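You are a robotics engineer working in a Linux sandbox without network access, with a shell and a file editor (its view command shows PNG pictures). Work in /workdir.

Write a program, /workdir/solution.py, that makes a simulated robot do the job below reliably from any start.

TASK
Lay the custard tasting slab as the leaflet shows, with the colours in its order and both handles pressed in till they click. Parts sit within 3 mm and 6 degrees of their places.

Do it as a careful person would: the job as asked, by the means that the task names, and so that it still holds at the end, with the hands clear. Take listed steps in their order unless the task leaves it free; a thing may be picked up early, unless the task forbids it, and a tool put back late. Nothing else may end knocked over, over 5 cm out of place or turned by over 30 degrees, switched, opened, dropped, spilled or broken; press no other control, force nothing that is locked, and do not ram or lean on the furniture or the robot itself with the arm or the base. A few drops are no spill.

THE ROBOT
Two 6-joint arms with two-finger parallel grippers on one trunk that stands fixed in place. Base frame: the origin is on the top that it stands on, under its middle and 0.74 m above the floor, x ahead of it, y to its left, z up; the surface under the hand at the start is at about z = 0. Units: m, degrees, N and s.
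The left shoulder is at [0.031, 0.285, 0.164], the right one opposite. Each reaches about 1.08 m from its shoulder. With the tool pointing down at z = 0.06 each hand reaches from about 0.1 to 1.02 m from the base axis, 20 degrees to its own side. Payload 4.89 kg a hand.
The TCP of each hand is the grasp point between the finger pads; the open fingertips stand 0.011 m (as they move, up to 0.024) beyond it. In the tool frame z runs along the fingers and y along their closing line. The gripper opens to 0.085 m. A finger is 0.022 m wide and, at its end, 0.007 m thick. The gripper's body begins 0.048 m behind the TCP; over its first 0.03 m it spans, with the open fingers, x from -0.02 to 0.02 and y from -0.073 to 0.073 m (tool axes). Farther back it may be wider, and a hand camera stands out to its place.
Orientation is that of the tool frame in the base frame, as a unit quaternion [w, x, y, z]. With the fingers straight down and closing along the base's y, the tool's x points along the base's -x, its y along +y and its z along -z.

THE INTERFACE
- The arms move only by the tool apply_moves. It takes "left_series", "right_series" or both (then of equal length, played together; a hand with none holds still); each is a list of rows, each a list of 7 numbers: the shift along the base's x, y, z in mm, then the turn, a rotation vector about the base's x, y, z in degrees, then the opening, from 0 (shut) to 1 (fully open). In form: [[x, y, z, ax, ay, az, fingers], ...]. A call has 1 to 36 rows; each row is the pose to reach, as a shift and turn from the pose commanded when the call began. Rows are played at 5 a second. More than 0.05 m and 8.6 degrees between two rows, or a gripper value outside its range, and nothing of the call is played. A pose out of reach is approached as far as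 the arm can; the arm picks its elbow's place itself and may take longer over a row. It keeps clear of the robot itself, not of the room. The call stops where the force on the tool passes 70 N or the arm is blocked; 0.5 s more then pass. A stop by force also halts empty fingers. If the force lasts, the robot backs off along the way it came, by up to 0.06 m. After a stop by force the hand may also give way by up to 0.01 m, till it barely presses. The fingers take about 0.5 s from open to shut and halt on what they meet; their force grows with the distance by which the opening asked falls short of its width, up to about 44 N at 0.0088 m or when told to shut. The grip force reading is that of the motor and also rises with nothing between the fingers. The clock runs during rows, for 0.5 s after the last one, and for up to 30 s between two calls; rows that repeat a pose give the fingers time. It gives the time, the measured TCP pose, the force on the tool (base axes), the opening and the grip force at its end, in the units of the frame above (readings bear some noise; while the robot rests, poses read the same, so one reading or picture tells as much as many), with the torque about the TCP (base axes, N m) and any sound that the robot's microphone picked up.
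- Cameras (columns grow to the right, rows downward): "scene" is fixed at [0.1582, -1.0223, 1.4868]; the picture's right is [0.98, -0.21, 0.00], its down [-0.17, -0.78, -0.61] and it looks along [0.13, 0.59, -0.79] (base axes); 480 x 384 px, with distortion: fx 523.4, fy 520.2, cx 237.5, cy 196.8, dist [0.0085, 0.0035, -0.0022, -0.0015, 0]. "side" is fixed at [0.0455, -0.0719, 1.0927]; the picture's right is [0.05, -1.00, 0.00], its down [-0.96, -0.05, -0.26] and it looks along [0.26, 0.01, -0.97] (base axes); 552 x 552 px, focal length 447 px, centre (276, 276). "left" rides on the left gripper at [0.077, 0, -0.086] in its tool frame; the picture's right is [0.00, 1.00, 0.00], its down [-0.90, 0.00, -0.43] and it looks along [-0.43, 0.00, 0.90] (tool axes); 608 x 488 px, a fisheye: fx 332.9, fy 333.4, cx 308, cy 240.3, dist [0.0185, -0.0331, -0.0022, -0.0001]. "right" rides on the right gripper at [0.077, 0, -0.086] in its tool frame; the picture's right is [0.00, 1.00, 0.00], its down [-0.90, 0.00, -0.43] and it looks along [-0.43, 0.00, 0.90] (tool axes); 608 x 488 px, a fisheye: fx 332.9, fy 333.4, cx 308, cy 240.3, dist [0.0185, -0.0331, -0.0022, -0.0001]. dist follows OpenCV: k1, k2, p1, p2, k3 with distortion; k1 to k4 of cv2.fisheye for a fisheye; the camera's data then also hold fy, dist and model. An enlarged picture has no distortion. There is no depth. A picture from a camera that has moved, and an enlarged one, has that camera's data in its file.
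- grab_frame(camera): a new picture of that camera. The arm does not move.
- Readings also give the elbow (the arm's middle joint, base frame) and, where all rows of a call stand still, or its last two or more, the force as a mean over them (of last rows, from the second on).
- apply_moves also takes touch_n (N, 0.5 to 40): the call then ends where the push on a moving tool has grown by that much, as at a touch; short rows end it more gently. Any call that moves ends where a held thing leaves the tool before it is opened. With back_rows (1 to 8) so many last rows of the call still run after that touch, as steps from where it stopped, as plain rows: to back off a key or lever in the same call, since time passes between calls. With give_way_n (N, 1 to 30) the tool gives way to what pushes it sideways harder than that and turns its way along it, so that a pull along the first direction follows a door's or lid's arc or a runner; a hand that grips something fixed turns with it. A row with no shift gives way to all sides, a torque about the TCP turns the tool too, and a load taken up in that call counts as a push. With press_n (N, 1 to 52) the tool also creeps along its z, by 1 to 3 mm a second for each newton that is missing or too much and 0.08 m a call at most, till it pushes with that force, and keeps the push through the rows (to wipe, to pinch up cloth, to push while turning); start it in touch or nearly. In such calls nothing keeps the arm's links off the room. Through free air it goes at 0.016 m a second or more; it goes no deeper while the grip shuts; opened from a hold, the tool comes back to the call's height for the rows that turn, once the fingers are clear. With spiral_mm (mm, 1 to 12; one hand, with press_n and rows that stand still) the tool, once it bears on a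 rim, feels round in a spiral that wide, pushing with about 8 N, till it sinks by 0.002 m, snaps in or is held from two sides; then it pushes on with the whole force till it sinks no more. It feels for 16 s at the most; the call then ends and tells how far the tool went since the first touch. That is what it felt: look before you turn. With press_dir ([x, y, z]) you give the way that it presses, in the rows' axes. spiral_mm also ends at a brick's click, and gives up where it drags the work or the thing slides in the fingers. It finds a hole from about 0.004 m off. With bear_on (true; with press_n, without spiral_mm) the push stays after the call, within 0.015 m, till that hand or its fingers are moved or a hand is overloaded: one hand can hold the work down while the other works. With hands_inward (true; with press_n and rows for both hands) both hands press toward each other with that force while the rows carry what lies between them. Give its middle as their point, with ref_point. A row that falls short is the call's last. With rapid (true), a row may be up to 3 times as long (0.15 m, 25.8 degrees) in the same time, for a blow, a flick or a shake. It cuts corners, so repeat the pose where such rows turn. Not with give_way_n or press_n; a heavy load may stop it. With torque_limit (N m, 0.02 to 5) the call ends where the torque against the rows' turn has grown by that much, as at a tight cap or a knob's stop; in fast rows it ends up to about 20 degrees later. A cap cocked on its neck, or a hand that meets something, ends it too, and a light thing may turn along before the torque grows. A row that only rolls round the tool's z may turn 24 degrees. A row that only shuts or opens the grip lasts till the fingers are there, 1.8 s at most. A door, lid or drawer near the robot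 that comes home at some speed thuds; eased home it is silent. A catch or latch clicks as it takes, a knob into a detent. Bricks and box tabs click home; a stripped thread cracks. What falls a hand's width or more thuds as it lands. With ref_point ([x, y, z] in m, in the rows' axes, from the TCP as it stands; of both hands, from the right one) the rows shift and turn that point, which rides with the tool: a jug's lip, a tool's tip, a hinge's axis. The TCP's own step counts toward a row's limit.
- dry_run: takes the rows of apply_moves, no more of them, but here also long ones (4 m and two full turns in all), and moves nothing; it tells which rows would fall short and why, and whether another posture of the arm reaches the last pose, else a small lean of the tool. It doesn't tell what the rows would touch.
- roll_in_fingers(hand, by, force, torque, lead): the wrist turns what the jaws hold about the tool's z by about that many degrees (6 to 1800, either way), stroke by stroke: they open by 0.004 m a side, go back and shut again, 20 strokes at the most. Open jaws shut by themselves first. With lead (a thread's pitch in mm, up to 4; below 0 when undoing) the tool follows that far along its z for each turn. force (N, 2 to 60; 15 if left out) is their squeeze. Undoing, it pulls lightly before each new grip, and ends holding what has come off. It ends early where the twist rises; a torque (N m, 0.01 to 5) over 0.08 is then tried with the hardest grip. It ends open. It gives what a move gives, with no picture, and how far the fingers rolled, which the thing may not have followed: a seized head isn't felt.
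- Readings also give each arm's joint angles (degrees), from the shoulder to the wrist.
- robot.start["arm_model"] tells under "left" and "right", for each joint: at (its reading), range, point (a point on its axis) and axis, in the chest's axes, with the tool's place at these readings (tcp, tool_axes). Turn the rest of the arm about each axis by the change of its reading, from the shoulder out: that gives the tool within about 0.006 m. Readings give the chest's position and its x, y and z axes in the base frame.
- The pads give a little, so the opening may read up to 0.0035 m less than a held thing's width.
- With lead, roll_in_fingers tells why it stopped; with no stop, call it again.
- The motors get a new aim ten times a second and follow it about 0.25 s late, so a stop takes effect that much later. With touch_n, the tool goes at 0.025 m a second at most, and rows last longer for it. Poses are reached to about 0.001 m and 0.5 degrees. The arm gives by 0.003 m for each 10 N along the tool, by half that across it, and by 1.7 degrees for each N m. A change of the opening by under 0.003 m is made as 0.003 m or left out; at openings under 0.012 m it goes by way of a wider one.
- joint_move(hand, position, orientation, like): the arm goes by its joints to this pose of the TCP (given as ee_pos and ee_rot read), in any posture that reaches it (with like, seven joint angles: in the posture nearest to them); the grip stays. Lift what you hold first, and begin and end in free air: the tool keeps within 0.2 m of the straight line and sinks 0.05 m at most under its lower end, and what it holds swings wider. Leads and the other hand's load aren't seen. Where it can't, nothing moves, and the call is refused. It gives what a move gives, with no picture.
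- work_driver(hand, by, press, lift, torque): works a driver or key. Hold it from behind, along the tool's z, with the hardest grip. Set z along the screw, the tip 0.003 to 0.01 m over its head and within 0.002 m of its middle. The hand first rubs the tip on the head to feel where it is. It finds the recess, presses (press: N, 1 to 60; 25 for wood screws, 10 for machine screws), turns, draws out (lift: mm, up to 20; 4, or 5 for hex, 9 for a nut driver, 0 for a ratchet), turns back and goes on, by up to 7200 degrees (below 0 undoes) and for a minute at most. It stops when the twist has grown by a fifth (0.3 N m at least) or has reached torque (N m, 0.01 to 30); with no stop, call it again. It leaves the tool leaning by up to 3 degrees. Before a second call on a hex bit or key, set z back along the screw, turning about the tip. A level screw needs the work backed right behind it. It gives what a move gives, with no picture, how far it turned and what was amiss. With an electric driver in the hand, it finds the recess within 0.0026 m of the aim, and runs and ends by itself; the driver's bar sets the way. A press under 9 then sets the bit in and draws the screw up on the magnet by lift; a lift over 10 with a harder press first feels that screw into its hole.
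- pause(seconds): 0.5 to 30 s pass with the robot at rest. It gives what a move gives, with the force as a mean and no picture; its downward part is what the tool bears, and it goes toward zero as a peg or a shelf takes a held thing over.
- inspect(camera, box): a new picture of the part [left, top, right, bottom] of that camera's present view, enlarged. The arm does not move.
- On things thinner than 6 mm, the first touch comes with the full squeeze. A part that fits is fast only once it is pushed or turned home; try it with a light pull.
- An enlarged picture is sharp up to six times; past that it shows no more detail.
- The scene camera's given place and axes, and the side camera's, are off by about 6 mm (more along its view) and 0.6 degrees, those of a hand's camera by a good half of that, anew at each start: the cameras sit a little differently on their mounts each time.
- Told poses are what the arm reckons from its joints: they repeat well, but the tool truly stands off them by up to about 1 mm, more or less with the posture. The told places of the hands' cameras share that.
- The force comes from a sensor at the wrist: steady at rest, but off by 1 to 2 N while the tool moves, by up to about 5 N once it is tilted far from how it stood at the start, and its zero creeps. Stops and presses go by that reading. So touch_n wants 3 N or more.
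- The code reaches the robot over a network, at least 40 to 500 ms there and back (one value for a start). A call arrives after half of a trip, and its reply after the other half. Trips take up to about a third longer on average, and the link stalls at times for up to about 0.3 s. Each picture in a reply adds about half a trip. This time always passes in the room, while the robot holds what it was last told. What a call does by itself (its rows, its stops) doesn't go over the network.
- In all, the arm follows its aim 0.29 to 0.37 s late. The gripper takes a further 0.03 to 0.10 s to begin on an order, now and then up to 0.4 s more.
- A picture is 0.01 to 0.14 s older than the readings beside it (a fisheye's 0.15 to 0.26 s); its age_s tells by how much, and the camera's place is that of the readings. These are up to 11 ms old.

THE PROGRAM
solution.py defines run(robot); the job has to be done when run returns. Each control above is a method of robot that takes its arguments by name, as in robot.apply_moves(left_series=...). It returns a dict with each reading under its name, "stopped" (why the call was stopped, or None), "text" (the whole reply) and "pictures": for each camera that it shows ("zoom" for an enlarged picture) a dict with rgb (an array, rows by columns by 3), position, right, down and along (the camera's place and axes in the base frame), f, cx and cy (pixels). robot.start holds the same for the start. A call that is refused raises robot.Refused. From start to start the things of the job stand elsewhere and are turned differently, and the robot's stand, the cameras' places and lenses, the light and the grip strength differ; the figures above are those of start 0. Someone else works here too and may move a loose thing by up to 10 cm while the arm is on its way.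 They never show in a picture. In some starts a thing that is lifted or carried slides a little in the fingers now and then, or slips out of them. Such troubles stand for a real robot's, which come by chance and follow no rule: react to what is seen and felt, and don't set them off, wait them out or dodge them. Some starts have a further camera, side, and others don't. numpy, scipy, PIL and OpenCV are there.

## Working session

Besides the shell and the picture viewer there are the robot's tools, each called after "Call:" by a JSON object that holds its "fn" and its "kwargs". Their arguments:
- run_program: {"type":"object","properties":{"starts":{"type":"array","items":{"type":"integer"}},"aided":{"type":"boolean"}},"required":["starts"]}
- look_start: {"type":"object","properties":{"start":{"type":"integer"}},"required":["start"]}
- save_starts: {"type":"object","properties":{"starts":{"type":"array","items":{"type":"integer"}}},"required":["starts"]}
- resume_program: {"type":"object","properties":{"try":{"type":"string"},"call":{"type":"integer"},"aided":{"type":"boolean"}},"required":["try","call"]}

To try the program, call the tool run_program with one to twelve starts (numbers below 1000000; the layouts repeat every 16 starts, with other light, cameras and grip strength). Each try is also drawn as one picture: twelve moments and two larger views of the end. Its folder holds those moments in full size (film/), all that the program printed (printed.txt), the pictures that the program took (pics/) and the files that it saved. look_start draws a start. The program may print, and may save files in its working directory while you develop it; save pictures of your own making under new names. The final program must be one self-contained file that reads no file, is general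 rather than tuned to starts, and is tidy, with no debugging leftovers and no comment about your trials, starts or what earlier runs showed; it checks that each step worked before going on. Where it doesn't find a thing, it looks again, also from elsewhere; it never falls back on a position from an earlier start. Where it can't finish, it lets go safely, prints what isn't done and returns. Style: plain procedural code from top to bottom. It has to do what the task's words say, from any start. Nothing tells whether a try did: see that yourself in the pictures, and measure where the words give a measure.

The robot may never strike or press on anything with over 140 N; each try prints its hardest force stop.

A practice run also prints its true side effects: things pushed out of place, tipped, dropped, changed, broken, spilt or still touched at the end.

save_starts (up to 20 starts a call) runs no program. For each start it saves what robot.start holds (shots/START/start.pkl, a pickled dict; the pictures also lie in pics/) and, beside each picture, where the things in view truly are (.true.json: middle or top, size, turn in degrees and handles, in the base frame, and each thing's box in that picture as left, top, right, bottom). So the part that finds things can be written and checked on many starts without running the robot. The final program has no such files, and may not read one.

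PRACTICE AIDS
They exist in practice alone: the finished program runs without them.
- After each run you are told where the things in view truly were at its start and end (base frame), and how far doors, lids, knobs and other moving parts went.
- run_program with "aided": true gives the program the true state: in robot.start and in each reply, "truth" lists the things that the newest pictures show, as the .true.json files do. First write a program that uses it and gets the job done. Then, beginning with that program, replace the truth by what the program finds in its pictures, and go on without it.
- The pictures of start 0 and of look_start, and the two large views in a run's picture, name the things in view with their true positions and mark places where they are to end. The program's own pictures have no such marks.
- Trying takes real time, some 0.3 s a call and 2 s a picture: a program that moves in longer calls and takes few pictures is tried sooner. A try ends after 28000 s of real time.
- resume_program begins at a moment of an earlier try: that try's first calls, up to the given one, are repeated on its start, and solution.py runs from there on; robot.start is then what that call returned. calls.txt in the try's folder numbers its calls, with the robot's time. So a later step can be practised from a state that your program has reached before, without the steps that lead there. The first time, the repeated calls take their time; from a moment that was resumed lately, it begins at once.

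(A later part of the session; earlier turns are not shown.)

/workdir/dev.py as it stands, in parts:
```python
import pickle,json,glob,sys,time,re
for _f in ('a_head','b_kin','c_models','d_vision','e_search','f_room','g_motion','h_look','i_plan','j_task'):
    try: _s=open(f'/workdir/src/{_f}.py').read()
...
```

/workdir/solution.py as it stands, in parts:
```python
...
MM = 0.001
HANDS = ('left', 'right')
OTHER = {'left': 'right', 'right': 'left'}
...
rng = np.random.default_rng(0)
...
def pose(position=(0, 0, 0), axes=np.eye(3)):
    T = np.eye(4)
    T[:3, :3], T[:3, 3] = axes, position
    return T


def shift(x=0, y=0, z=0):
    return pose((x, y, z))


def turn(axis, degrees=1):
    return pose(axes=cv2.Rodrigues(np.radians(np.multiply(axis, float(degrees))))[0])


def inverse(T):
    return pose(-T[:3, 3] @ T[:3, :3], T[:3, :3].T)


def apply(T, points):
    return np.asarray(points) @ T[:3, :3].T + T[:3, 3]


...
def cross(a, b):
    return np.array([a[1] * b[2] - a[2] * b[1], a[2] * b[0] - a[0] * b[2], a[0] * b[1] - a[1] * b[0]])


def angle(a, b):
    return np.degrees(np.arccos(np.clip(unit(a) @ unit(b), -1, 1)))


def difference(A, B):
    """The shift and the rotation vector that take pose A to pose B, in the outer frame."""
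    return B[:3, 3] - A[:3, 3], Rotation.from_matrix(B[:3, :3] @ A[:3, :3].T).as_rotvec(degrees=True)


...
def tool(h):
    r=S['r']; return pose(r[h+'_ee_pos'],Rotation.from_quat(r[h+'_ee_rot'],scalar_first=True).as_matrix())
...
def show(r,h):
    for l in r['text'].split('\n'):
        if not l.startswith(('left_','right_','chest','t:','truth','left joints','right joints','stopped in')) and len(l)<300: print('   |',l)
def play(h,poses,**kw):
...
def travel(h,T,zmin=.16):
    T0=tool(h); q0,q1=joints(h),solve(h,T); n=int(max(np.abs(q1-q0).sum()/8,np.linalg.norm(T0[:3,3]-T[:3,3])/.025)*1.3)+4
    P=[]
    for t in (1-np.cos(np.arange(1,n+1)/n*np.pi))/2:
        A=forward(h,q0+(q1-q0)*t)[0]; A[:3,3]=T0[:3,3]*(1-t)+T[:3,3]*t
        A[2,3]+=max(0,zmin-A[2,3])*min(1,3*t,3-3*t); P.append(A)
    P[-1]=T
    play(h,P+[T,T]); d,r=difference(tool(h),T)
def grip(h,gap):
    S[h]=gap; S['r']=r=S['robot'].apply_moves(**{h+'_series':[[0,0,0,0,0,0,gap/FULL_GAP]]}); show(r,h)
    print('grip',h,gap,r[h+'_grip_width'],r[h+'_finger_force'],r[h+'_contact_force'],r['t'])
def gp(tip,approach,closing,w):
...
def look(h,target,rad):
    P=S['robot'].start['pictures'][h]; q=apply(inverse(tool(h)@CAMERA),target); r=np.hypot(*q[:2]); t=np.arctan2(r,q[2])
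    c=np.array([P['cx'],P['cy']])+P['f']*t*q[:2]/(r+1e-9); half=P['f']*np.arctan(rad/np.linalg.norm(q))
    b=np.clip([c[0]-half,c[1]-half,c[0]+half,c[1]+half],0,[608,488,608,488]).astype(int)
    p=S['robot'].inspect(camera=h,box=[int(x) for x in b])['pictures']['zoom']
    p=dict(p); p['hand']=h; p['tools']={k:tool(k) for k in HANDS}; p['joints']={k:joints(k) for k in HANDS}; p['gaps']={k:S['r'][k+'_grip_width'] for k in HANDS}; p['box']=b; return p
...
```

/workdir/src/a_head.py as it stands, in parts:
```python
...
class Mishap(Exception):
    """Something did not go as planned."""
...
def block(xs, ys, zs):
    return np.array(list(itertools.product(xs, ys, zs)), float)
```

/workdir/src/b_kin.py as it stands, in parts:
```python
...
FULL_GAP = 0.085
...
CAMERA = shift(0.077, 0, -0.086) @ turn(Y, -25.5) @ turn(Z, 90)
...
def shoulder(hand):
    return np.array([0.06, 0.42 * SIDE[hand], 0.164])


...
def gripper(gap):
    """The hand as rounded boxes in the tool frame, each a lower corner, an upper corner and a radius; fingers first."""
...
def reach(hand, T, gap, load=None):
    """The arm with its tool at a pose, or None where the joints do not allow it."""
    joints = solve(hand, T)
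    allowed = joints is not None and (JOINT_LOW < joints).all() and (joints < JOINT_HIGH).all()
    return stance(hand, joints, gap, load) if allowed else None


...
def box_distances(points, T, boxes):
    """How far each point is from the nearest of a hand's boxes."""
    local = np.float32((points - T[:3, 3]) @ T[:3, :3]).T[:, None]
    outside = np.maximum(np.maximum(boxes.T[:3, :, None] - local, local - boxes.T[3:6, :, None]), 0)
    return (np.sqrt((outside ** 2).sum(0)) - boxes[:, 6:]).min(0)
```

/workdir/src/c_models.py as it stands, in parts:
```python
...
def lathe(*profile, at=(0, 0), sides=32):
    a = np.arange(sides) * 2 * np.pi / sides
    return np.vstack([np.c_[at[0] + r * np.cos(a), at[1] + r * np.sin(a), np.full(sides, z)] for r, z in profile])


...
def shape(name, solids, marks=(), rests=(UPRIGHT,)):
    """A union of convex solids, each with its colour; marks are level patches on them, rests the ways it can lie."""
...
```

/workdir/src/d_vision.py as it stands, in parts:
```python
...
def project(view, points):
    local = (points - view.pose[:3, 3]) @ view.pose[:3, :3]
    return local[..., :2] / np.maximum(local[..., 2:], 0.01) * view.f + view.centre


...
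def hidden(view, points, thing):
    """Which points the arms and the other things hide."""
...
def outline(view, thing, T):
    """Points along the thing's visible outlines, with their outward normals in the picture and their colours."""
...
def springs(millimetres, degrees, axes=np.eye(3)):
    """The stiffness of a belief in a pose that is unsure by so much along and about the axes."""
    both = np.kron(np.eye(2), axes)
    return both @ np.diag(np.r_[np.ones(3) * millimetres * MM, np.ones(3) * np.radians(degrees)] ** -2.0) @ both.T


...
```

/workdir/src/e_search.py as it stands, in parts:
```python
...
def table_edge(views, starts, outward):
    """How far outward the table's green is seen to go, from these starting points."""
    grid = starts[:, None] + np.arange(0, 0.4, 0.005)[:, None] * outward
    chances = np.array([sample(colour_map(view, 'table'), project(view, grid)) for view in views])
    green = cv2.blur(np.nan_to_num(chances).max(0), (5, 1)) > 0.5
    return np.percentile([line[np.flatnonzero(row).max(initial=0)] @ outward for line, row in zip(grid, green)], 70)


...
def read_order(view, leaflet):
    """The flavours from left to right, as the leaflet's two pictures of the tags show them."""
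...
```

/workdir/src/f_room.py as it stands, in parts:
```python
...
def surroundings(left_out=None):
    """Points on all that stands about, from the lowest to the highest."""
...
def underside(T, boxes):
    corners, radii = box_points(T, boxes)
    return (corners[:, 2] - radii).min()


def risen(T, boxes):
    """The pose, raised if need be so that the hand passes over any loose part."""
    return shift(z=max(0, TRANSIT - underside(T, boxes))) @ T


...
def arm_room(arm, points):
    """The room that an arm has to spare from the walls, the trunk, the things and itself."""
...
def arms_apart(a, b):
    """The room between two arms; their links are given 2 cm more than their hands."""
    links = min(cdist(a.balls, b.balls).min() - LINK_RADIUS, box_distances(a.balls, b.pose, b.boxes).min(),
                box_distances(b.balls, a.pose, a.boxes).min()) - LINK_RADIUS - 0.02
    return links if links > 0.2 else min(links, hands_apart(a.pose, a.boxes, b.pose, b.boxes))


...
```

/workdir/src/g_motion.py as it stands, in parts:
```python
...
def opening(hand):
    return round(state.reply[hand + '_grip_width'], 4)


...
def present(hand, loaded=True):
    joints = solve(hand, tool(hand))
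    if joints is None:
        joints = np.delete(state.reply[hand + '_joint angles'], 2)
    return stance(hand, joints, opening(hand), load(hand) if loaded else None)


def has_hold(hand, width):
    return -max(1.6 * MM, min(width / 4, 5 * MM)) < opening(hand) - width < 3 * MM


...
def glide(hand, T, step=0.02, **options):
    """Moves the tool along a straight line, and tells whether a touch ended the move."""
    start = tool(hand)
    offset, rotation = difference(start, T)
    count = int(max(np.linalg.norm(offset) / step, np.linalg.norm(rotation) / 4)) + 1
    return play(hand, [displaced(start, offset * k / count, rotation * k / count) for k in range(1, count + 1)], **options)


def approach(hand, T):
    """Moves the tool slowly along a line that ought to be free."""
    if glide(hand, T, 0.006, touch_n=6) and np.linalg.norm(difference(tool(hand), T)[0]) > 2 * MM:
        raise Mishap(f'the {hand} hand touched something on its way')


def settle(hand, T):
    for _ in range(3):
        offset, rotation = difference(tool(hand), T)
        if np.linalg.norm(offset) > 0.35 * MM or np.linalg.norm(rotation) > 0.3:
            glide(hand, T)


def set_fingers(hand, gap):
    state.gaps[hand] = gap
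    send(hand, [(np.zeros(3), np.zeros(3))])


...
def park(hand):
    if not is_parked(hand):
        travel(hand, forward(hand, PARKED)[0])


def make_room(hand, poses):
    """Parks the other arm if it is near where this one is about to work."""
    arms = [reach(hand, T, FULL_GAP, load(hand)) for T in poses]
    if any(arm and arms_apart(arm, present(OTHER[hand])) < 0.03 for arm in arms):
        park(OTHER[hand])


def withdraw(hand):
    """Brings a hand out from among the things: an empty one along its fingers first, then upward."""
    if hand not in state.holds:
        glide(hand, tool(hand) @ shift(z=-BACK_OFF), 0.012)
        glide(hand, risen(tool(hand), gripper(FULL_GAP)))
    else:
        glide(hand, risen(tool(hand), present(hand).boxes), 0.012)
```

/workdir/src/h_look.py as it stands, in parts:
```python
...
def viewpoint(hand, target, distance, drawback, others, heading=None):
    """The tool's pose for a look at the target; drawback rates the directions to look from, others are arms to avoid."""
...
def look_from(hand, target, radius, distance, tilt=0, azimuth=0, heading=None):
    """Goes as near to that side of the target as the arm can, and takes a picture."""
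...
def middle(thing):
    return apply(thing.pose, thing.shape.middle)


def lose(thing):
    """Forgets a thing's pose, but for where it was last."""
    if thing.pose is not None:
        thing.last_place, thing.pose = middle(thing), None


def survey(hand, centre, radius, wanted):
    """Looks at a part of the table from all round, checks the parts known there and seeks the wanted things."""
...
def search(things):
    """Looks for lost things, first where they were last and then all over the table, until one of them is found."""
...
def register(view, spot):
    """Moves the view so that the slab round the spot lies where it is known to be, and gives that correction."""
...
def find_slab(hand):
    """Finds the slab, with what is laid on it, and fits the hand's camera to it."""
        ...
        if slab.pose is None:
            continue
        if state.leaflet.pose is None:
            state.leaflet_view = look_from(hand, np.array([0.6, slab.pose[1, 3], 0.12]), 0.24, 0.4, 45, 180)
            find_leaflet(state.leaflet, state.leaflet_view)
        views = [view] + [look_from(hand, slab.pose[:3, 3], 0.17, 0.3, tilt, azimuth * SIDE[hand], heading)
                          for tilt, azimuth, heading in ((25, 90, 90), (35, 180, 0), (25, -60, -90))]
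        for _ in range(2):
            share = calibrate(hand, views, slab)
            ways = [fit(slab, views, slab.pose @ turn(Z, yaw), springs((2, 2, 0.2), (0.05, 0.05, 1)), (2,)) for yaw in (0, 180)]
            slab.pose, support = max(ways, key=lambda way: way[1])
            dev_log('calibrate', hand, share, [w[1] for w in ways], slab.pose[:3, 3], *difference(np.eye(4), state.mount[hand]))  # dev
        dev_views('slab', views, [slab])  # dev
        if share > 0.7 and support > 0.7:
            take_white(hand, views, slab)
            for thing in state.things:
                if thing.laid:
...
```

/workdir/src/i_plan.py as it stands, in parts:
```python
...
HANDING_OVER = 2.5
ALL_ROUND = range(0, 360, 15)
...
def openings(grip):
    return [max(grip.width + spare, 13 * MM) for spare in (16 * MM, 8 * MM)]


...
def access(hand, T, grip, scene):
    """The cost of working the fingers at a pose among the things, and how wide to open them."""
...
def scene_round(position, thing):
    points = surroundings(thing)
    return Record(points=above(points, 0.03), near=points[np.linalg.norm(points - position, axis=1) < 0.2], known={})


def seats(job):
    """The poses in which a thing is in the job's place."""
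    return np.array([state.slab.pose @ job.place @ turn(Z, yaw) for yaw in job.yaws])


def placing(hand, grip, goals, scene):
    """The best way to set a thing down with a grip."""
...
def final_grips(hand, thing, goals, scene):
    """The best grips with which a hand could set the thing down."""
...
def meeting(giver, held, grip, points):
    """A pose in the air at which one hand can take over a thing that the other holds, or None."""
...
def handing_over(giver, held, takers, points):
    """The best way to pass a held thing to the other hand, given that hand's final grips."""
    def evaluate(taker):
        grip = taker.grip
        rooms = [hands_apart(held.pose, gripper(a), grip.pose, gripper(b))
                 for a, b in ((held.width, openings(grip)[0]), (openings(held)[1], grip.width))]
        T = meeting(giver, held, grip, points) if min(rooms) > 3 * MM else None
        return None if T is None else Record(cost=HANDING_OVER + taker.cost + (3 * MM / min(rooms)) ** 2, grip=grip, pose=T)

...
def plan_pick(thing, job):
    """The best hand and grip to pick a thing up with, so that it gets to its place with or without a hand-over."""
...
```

```bash
cd /workdir && export OMP_NUM_THREADS=1 OPENBLAS_NUM_THREADS=1; python - <<'E'
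def sub(f,a,b):
    s=open(f).read(); assert a in s,(f,a); open(f,'w').write(s.replace(a,b,1))
sub('src/b_kin.py',"""    local = np.float32((points - T[:3, 3]) @ T[:3, :3]).T[:, None]
    outside = np.maximum(np.maximum(boxes.T[:3, :, None] - local, local - boxes.T[3:6, :, None]), 0)
    return (np.sqrt((outside ** 2).sum(0)) - boxes[:, 6:]).min(0)""","""    local = np.float32(T[:3, :3].T @ (points - T[:3, 3]).T)
    squares = sum((np.maximum(np.minimum(local[k], boxes[:, k + 3, None]), boxes[:, k, None]) - local[k]) ** 2 for k in range(3))
    return (np.sqrt(squares) - boxes[:, 6:]).min(0)""")
E
cat > src/j_task.py <<'E'


# ---------------------------------------------------------------- picking, passing and placing

HOVER = 0.026
ATTEMPTS = 7


def take_hold(hand, thing, grip):
    """Shuts the fingers on the thing, which they centre between them."""
    set_fingers(hand, 0)
    dev_log('grip', hand, thing.shape.name, opening(hand), grip.width, state.reply[hand + '_contact_force'])  # dev
    if not has_hold(hand, grip.width):
        set_fingers(hand, openings(grip)[1])
        raise Mishap(f'the fingers missed the {thing.shape.name}')
    offset = apply(inverse(tool(hand)) @ thing.pose, grip.point) - apply(inverse(grip.pose), grip.point)
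    state.holds[hand] = Record(**{**vars(grip), 'pose': grip.pose @ pose(-offset * (1, 0, 1)), 'thing': thing})


def release(hand, gap):
    del state.holds[hand]
    set_fingers(hand, gap)


def pick(plan, thing):
    hand, grip = plan.hand, plan.grip
    backed = thing.pose @ grip.pose @ shift(z=-BACK_OFF)
    make_room(hand, [thing.pose @ grip.pose, backed])
    travel(hand, risen(backed, gripper(FULL_GAP)))
    view = look(hand, middle(thing), thing.shape.radius + 0.025)
    T, support = fit(thing, [view], thing.pose, springs((1.5, 1.5, 0.6), 1.5), (3,))
    dev_log('pregrasp', thing.shape.name, support, *difference(thing.pose @ pose(grip.point), T @ pose(grip.point)))  # dev
    dev_views('pre', [view], [thing], T)  # dev
    if support < 0.6 or np.linalg.norm(apply(T, grip.point) - apply(thing.pose, grip.point)) > 3 * MM:
        lose(thing)
        raise Mishap(f'the {thing.shape.name} is not where it was')
    thing.pose = T
    state.gaps[hand] = plan.gap
    try:
        glide(hand, T @ grip.pose @ shift(z=-BACK_OFF))
        approach(hand, T @ grip.pose @ shift(z=-0.014))
        settle(hand, T @ grip.pose @ shift(z=-0.014))
        approach(hand, T @ grip.pose)
        dev_log('at', *difference(T @ grip.pose, tool(hand)), state.reply[hand + '_contact_force'], state.reply['stopped'] is not None)  # dev
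        take_hold(hand, thing, grip)
    except Mishap:
        lose(thing)
        raise
    withdraw(hand)


def measure_hold(hand, views, T):
    """Finds how the thing sits in the fingers, with the tool at T in the views."""
    hold = state.holds[hand]
    guess = T @ inverse(hold.pose)
    closing, rod = T[:3, 1], guess[:3, :3] @ hold.rod
    looseness = np.linalg.inv(springs((3, 0.6, 3), (1, 5, 1), T[:3, :3]))
    looseness[3:, 3:] += np.outer(rod, rod) * np.radians(12) ** 2
    found, support = fit(hold.thing, views, guess, np.linalg.inv(looseness), (4, 2), hold.point)
    dev_log('hold', hold.thing.shape.name, support, *difference(inverse(T) @ guess @ pose(hold.point), inverse(T) @ found @ pose(hold.point)))  # dev
    if support < 0.75:
        guesses = [guess @ pose(hold.point) @ turn(hold.rod, rng.normal(0, 25)) @ turn(hold.pose[:3, 1], rng.normal(0, 15))
                   @ pose(hold.pose[:3, :3] @ rng.normal(0, (5, 0, 5)) * MM - hold.point) for _ in range(8)]
        fits = [fit(hold.thing, views, other, np.linalg.inv(4 * looseness), (10, 4), hold.point) for other in guesses]
        found, support = max([(found, support + 0.05), *fits], key=lambda result: result[1])
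        dev_log('hold again', support, *difference(inverse(T) @ guess @ pose(hold.point), inverse(T) @ found @ pose(hold.point)))  # dev
    dev_views('hold', views, [hold.thing, state.slab], found)  # dev
    if support < 0.5:
        raise Mishap(f'the {hold.thing.shape.name} was not made out in the hand')
    hold.pose = inverse(found) @ T
    hold.thing.pose = tool(hand) @ inverse(hold.pose)


def hand_over(giver, plan):
    taker, grip, hold = OTHER[giver], plan.grip, state.holds[giver]
    thing, gap = hold.thing, openings(plan.grip)[0]
    make_room(giver, [plan.pose @ hold.pose])
    travel(giver, plan.pose @ hold.pose)
    travel(taker, thing.pose @ grip.pose @ shift(z=-0.1))
    measure_hold(giver, [look(hand, middle(thing), thing.shape.radius + 0.015) for hand in HANDS], tool(giver))
    plan = handing_over(giver, hold, [taker for taker in plan.takers if angle(taker.grip.pose[:3, 0], grip.pose[:3, 0]) < 50], None) or plan
    grip = plan.grip
    state.gaps[taker] = gap
    glide(taker, thing.pose @ grip.pose @ shift(z=-0.07))
    approach(taker, thing.pose @ grip.pose)
    take_hold(taker, thing, grip)
    release(giver, openings(hold)[1])
    glide(giver, tool(giver) @ shift(z=-0.1), 0.012)


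def watch(hand, thing, spot, poses):
    """Brings the other hand to where it sees the thing and its place well, clear of these poses of the working hand."""
    points = np.vstack([apply(thing.pose, thing.shape.skin[::20]), spot + lathe((0.01, 0), sides=4)])
    own, arms = (tool(hand) @ CAMERA)[:3, 3] - spot, {hand: present(hand, loaded=False)}

    def drawback(line):
        unseen = hidden(Record(pose=pose(spot + 0.3 * line), arms=arms), points, thing).mean()
        return ((angle(line, Z) - 55) / 25) ** 2 + ((angle(line, own) - 85) / 40) ** 2 + 4 * unseen

    others = list(filter(None, [present(hand)] + [reach(hand, T, FULL_GAP) for T in poses]))
    travel(OTHER[hand], viewpoint(OTHER[hand], spot + 0.02 * Z, 0.3, drawback, others))


def look_at_place(hand, spot):
    """Both hands' views of a place on the slab, and the correction from the first hand's frame to the slab's."""
    views = [look(h, spot + 0.02 * Z, 0.085) for h in (hand, OTHER[hand])]
    return views, [register(view, spot) for view in views][0]


def misplacement(job, T):
    """How far a pose is from the job's place, and by how much it is turned from it."""
    goal = min(seats(job), key=lambda goal: angle(goal[:3, 0], T[:3, 0]))
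    distance = np.linalg.norm(apply(T, job.shape.middle) - apply(goal, job.shape.middle))
    return distance, angle(T[:3, 2], goal[:3, 2]) if job.yaws is ALL_ROUND else np.linalg.norm(difference(T, goal)[1])


def lower(hand, T, forces):
    """Lowers what the hand holds to a pose, a little harder after each touch; tells whether it got there."""
    for force in forces:
        glide(hand, pose(T[:3, 3] * (0, 0, 1) + tool(hand)[:3, 3] * (1, 1, 0) - 4 * MM * Z, tool(hand)[:3, :3]), 0.003, touch_n=force)
        dev_log('lower', force, *difference(T, tool(hand)), state.reply[hand + '_contact_force'], state.reply['stopped'] is not None, state.clicks)  # dev
        if tool(hand)[2, 3] < T[2, 3] + 2 * MM:
            return True
    return False


def place(hand, job, plan):
    hold, goal = state.holds[hand], plan.goal
    thing, spot = hold.thing, apply(state.slab.pose, job.place[:3, 3] * (1, 1, 0))
    hover = shift(z=HOVER) @ goal
    make_room(hand, [goal @ hold.pose])
    travel(hand, risen(hover @ hold.pose, present(hand).boxes))
    approach(hand, hover @ hold.pose)
    backed = goal @ hold.pose @ shift(z=-BACK_OFF)
    watch(hand, thing, spot, [goal @ hold.pose, backed, risen(backed, gripper(FULL_GAP))])
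    for _ in range(3):
        views, correction = look_at_place(hand, spot)
        before = hold.pose
        measure_hold(hand, views, correction @ tool(hand))
        offset, rotation = difference(goal @ before, goal @ hold.pose)
        if np.linalg.norm(offset) < 3 * MM and np.linalg.norm(rotation) < 3:
            break
        if access(hand, goal @ hold.pose, hold, scene_round(spot, thing)) is None:
            raise Mishap(f'the {thing.shape.name} has shifted in the hand')
        approach(hand, inverse(correction) @ hover @ hold.pose)
    T = inverse(correction) @ goal @ hold.pose
    settle(hand, shift(z=0.02) @ T)
    state.clicks = 0
    seated = lower(hand, T, (4, 7, 10))
    if not seated:
        state.reply = state.robot.apply_moves(**{hand + '_series': [[0] * 7] * 3}, press_n=9, spiral_mm=3, press_dir=[0, 0, -1])
        dev_log('spiral', state.reply['text'][-300:], *difference(T, tool(hand)))  # dev
        seated = lower(hand, T, (7,))
    if not seated:
        raise Mishap(f'the {thing.shape.name} does not go into its place')
    if job.shape is HANDLE:
        for force in (16, 24, 34):
            if not state.clicks or tool(hand)[2, 3] > T[2, 3] + 0.7 * MM and force < 30:
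                lower(hand, T, [force])
        if not state.clicks:
            raise Mishap('the handle did not click')
    thing.pose = correction @ thing.pose
    release(hand, plan.gap)
    withdraw(hand)
    set_fingers(hand, FULL_GAP)
    thing.laid = True
    views, _ = look_at_place(hand, spot)
    T, support = fit(thing, views, thing.pose, springs(1.5, 3), (4, 2))
    distance, degrees = misplacement(job, T)
    dev_log('verify', thing.shape.name, support, distance, degrees, *difference(goal, T))  # dev
    dev_views('done', views, [thing, state.slab], T)  # dev
    thing.pose = T
    if job.shape is not HANDLE and (support < 0.55 or distance > 2.6 * MM or degrees > 5.5):
        thing.laid = False
        if support < 0.55:
            lose(thing)
        raise Mishap(f'the {thing.shape.name} does not sit right')


def carry(hand, job):
    """Sets down what the hand holds, or passes it to the other hand if that can do it better."""
    hold, goals = state.holds[hand], seats(job)
    scene = scene_round(goals[0, :3, 3], hold.thing)
    direct = placing(hand, hold, goals, scene)
    passed = None
    if direct is None or direct.cost > HANDING_OVER + 0.5:
        takers = final_grips(OTHER[hand], hold.thing, goals, scene)
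        passed = handing_over(hand, hold, takers, scene.points)
    dev_log('carry', hand, direct and direct.cost, passed and passed.cost)  # dev
    if passed and (direct is None or passed.cost < direct.cost):
        passed.takers = takers
        hand_over(hand, passed)
    elif direct:
        place(hand, job, direct)
    else:
        put_aside(hand)
        raise Mishap(f'the {hold.thing.shape.name} cannot be laid as it is held')


def put_aside(hand):
    """Sets what the hand holds on a free part of the table."""
    hold, points = state.holds[hand], surroundings()
    thing = hold.thing
    T = min((turn(Z, yaw) @ rest @ turn(Z, roll) @ hold.pose for rest in thing.shape.rests for yaw in (0,) for roll in ALL_ROUND), key=leaning)
    T = turn(Z, np.degrees(np.arctan2(*cross(T[:3, 1], tool(hand)[:3, 1])[2:], T[:2, 1] @ tool(hand)[:2, 1]))) @ T
    spots = block(np.arange(0.14, 0.6, 0.02), np.arange(-0.42, 0.56, 0.02), [0])
    free = np.minimum(cKDTree(points[:, :2]).query(spots[:, :2])[0], 0.09) - 0.03 * np.linalg.norm(spots - middle(thing), axis=1)
    for spot in spots[np.argsort(-free)][:40]:
        down = pose(spot - apply(T @ inverse(hold.pose), thing.shape.middle) * (1, 1, 0)) @ T
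        down = shift(z=-apply(down @ inverse(hold.pose), thing.shape.corners)[:, 2].min()) @ down
        if all(reach(hand, shift(z=z) @ down, FULL_GAP) and arm_room(reach(hand, shift(z=z) @ down, FULL_GAP), points) > 0 for z in (0, 0.1)):
            travel(hand, shift(z=0.1) @ down)
            break
    glide(hand, shift(z=-tool(hand)[2, 3]) @ tool(hand), 0.004, touch_n=4)
    release(hand, openings(hold)[0])
    lose(thing)
    withdraw(hand)


def fetch(job):
    """Picks up a thing for the job; one that already lies at its place comes first."""
    things = [thing for thing in state.things if thing.shape is job.shape and not thing.laid]
    if job.thing is not None:
        things = [job.thing]
    if all(thing.pose is None for thing in things):
        search(things)
    known = [thing for thing in things if thing.pose is not None]
    for thing in sorted(known, key=lambda thing: np.linalg.norm(middle(thing) - seats(job)[0, :3, 3]) - 20 * middle(thing)[2]):
        plan = plan_pick(thing, job)
        dev_log('plan', thing.shape.name, middle(thing), plan and (plan.hand, plan.cost, plan.grip.point, plan.gap, angle((thing.pose @ plan.grip.pose)[:3, 2], -Z)))  # dev
        if plan:
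            job.thing = thing
            return pick(plan, thing)
    for thing in known:
        lose(thing)
    raise Mishap(f'no grip on the {job.shape.name} is free')


def clear_away():
    """After a mishap, brings both hands up into free air."""
    for hand in sorted(HANDS, key=lambda hand: hand in state.holds):
        if underside(tool(hand), present(hand).boxes) < TRANSIT - 0.01 or arms_apart(present(hand), present(OTHER[hand])) < 0.015:
            if hand not in state.holds and state.gaps[hand] == 0:
                set_fingers(hand, 0.02)
            withdraw(hand)


def lay(job):
    """Gets one part into its place, trying again after a mishap."""
    mishaps = 0
    while job.thing is None or not job.thing.laid:
        try:
            if mishaps:
                clear_away()
            if state.slab.doubted:
                find_slab(next(hand for hand in HANDS if hand not in state.holds))
            if state.holds:
                carry(next(iter(state.holds)), job)
            else:
                fetch(job)
        except Mishap as mishap:
            mishaps += 1
            print(f'{job.name}: {mishap}')
            dev_log('MISHAP', job.name, mishap)  # dev
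            if mishaps == ATTEMPTS:
                raise


# ---------------------------------------------------------------- the job

def list_jobs(order):
    """The leaflet's steps, one entry for each part."""
    rows = [*((HANDLE, x, 0, 36, (0, 180)) for x in HANDLE_XS),
            *((POTS[flavour], x, POT_Y, -8, ALL_ROUND) for flavour, x in zip(order, POT_XS)),
            *((LID, x, POT_Y, 22, ALL_ROUND) for x in POT_XS),
            *((TAGS[flavour], x, SLOT_Y, -9, (0, 180)) for flavour, x in zip(order, POT_XS)),
            (SHAKER, 0, BACK_Y, -9, ALL_ROUND), *((SPOON, x, BACK_Y, 39, (0,)) for x in SPOON_XS)]
    return [Record(name=f'{form.name} at {x} mm', shape=form, place=shift(x * MM, y * MM, z * MM), yaws=yaws, thing=None)
            for form, x, y, z, yaws in rows]


def add_things(forms):
    things = [Record(shape=form, pose=None, laid=False, last_place=None) for form in forms]
    state.things += things
    return things


def get_bearings():
    """Finds the slab, the leaflet, the walls and the parts, and gives the order of the flavours."""
    state.slab, state.leaflet, *posts = add_things([SLAB, LEAFLET, POST, POST])
    for post, hand in zip(posts, HANDS):
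        post.pose = pose(shoulder(hand) * (1, 1, 0))
    for hand in HANDS:
        park(hand)
    find_slab('right')
    order = read_order(state.leaflet_view, state.leaflet) if state.leaflet.pose is not None else None
    dev_log('order', order, state.leaflet.pose is not None and state.leaflet.pose[:3, 3])  # dev
    beside = state.slab.pose[:3, 3] + 0.34 * Y * [[1], [-1]]
    survey('right', beside[1], 0.2, add_things([BOARDS['right'], *[HANDLE] * 2, *[SPOON] * 4, *TAGS.values()]))
    find_slab('left')
    view = look_from('left', np.array([0.4, 0.42, 0]), 0.4, 0.48)
    edges = (table_edge([view], np.linspace((0.45, 0.3, 0), (0.45, 0.58, 0), 12), X) - 0.04,
             table_edge([view], np.linspace((0.2, 0.45, 0), (0.55, 0.45, 0), 12), Y))
    state.walls = np.maximum(state.walls, edges)
    dev_log('walls', edges)  # dev
    survey('left', beside[0], 0.2, add_things([BOARDS['left'], *POTS.values(), *[LID] * 4, SHAKER]))
    dev_log('missing', [thing.shape.name for thing in state.things if thing.pose is None])  # dev
    return order or FLAVOURS


def run(robot):
    vars(state).update(robot=robot, reply=robot.start, things=[], holds={}, white={}, clicks=0, walls=np.array([0.63, 0.6]),
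                       mount={hand: np.eye(4) for hand in HANDS}, gaps={hand: FULL_GAP for hand in HANDS})
    jobs = list_jobs(FLAVOURS)
    try:
        jobs = list_jobs(get_bearings())
        for job in jobs:
            dev_log('JOB', job.name)  # dev
            lay(job)
    except Mishap as mishap:
        print(f'Stopping: {mishap}')
    for hand in list(state.holds):
        put_aside(hand)
    for hand in HANDS:
        park(hand)
    undone = [job.name for job in jobs if job.thing is None or not job.thing.laid]
    print('Not done: ' + ', '.join(undone) if undone else 'The slab is laid.')
E
python - <<'E'
def sub(f,a,b):
    s=open(f).read(); assert a in s,(f,a); open(f,'w').write(s.replace(a,b,1))
sub('/workdir/src/i_plan.py',"""        T = meeting(giver, held, grip, points) if min(rooms) > 3 * MM else None
        return None if T is None else""","""        T = None if min(rooms) < 3 * MM else held.thing.pose if points is None else meeting(giver, held, grip, points)
        return None if T is None else""")
E
cat > src/z_dev.py <<'E'


import time as _time
_dev = Record(n=0, t0=_time.time(), file=None)


def _fmt(a):
    if isinstance(a, (list, tuple)):
        return '(' + ' '.join(map(_fmt, a)) + ')'
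    if isinstance(a, np.ndarray):
        return '[' + ' '.join(map(_fmt, a.ravel())) + ']'
    if isinstance(a, (float, np.floating)):
        return '%.4f' % a if abs(a) < 0.1 else '%.3f' % a if abs(a) < 1 else '%.1f' % a
    return str(a)


def dev_log(*a):
    a = list(a)
    for i in range(len(a) - 1):
        if all(isinstance(x, np.ndarray) and x.shape == (3,) for x in a[i:i + 2]) and a[0] not in ('calibrate',):
            a[i] = 'mm[%.1f %.1f %.1f]' % tuple(a[i] * 1000)
            a[i + 1] = 'deg[%.1f %.1f %.1f]' % tuple(a[i + 1])
    with open('log.txt', 'a') as f:
        f.write('%4.0f %4.0f %s\n' % (state.reply['t'], _time.time() - _dev.t0, ' '.join(map(_fmt, a))))


def dev_reply(hand, rows, options):
    r = state.reply
    lines = [l for l in r['text'].split('\n') if not l.startswith(('left_', 'right_', 'chest', 't:', 'truth', 'left joints', 'right joints', 'stopped in'))]
    if r['stopped'] and 'as much as was asked' not in r['stopped']:
        lines.append(r['stopped'])
    if any(lines):
        dev_log('   |', hand, len(rows), ' / '.join(l[:200] for l in lines))


def dev_views(tag, views, things, T=None):
    import pickle
    _dev.n += 1
    ims = []
    for view in views:
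        im = np.uint8(np.clip(view.light, 0, 1) ** (1 / 2.2) * 255)[:, :, ::-1].copy()
        for k, t in enumerate(things):
            P = T if k == 0 and T is not None else t.pose
            if P is None or not (np.abs(project(view, apply(P, t.shape.skin[::20])) - 304) < 304).all(1).any():
                continue
            for u in project(view, outline(view, t, P)[0]):
                if 0 <= u[0] < 607 and 0 <= u[1] < 607:
                    cv2.circle(im, (int(u[0] * 16), int(u[1] * 16)), 11, (255, 0, 255) if 'pink' not in t.shape.name else (255, 255, 0), -1, cv2.LINE_AA, 4)
        ims.append(cv2.resize(im, (608, 608)))
    name = '%03d_%s_%s' % (_dev.n, tag, things[0].shape.name.replace(' ', '_'))
    cv2.imwrite(name + '.jpg', np.hstack(ims), [cv2.IMWRITE_JPEG_QUALITY, 88])
    dump = dict(views=[dict(hand=v.hand, told=v.told, pose=v.pose, f=v.f, centre=v.centre, arms=v.arms, png=v.png) for v in views], T=T, white=state.white, mount=state.mount,
                things=[(t.shape.name, t.shape is BOARDS['left'], t.pose, t.laid, t is things[0]) for t in state.things], walls=state.walls,
                holds={h: {k: v for k, v in vars(x).items() if k != 'thing'} for h, x in state.holds.items()}, tools={h: tool(h) for h in HANDS})
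    pickle.dump(dump, open(name + '.pkl', 'wb'))
    dev_log('   pic', name)


_make_view = make_view


def make_view(hand, picture, arms):
    view = _make_view(hand, picture, arms)
    view.png = cv2.imencode('.webp', picture['rgb'], [cv2.IMWRITE_WEBP_QUALITY, 98])[1]
    return view
E
cat > build.py <<'E'
import sys,re
mods=['a_head','b_kin','c_models','d_vision','e_search','f_room','g_motion','h_look','i_plan','j_task']
s=''.join(open(f'/workdir/src/{m}.py').read().rstrip('\n')+'\n' for m in mods)
s=re.sub(r'\n+(# -{20})',r'\n\n\n\1',s)
if 'final' in sys.argv: s=''.join(l for l in s.splitlines(True) if not l.rstrip().endswith('# dev'))
else:
    s+=open('/workdir/src/z_dev.py').read()
    for f in sys.argv[1:]: s+=open(f).read()
open('/workdir/solution.py','w').write(s); compile(s,'solution.py','exec'); print(len(s.splitlines()),'lines')
E
python build.py; python -m pyflakes solution.py 2>/dev/null; df -h /workdir | tail -1; du -sh runs
```

```text
1632 lines
/dev/vda        252G  2.2G   80G   3% /
516M	runs
```

Call:
{"fn": "run_program", "kwargs": {"starts": [16]}}

```text
start 16: the program ran to its end; ended at 1262 s after 607 calls; force stops 0; side effects: none; picture: runs/012_start16/film.png
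truly, at the start (base frame, m): marble slab middle [0.334, 0.055, 0.011], turned -91.0 degrees; yellow custard pot middle [0.253, 0.384, 0.027], turned -90.0 degrees; yellow flavour tag middle [0.289, -0.184, 0.027], turned -92.0 degrees; brown custard pot middle [0.38, 0.389, 0.027], turned -30.0 degrees; brown flavour tag middle [0.229, -0.181, 0.027], turned -92.0 degrees; pink custard pot middle [0.253, 0.472, 0.027], turned -90.0 degrees; pink flavour tag middle [0.286, -0.249, 0.027], turned -92.0 degrees; green custard pot middle [0.34, 0.472, 0.027], turned -90.0 degrees; green flavour tag middle [0.226, -0.246, 0.027], turned -92.0 degrees; glass lid middle [0.416, 0.472, 0.024], turned -90.0 degrees; glass lid middle [0.52, 0.464, 0.024], turned 21.0 degrees; glass lid middle [0.381, 0.296, 0.024], turned 97.0 degrees; glass lid middle [0.526, 0.368, 0.024], turned -172.0 degrees; tasting spoon middle [0.447, -0.201, 0.024], turned -92.0 degrees; tasting spoon middle [0.445, -0.254, 0.024], turned -92.0 degrees; tasting spoon middle [0.443, -0.307, 0.024], turned -92.0 degrees
truly, at the end (base frame, m): marble slab middle [0.334, 0.055, 0.011], turned -91.0 degrees; yellow custard pot middle [0.333, 0.159, 0.032], turned 167.0 degrees; yellow flavour tag middle [0.272, 0.161, 0.031], turned -92.0 degrees; brown custard pot middle [0.331, 0.09, 0.032], turned -9.0 degrees; brown flavour tag middle [0.271, 0.092, 0.031], turned -92.0 degrees; pink custard pot middle [0.329, 0.02, 0.032], turned 133.0 degrees; pink flavour tag middle [0.269, 0.021, 0.031], turned -92.0 degrees; green custard pot middle [0.328, -0.05, 0.032], turned -95.0 degrees; green flavour tag middle [0.267, -0.048, 0.031], turned -92.0 degrees; glass lid middle [0.33, 0.02, 0.059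], turned -114.0 degrees; glass lid middle [0.328, -0.05, 0.059], turned 7.0 degrees; glass lid middle [0.333, 0.16, 0.059], turned 104.0 degrees; glass lid middle [0.332, 0.09, 0.059], turned -180.0 degrees; tasting spoon middle [0.395, 0.168, 0.061], turned -92.0 degrees; tasting spoon middle [0.394, 0.112, 0.061], turned 85.0 degrees; tasting spoon middle [0.39, -0.005, 0.061], turned 79.0 degrees
pink pot at 35 mm: the left hand touched something on its way
yellow tag at -105 mm: the left arm finds no free way
yellow tag at -105 mm: the left arm finds no free way
The slab is laid.
```

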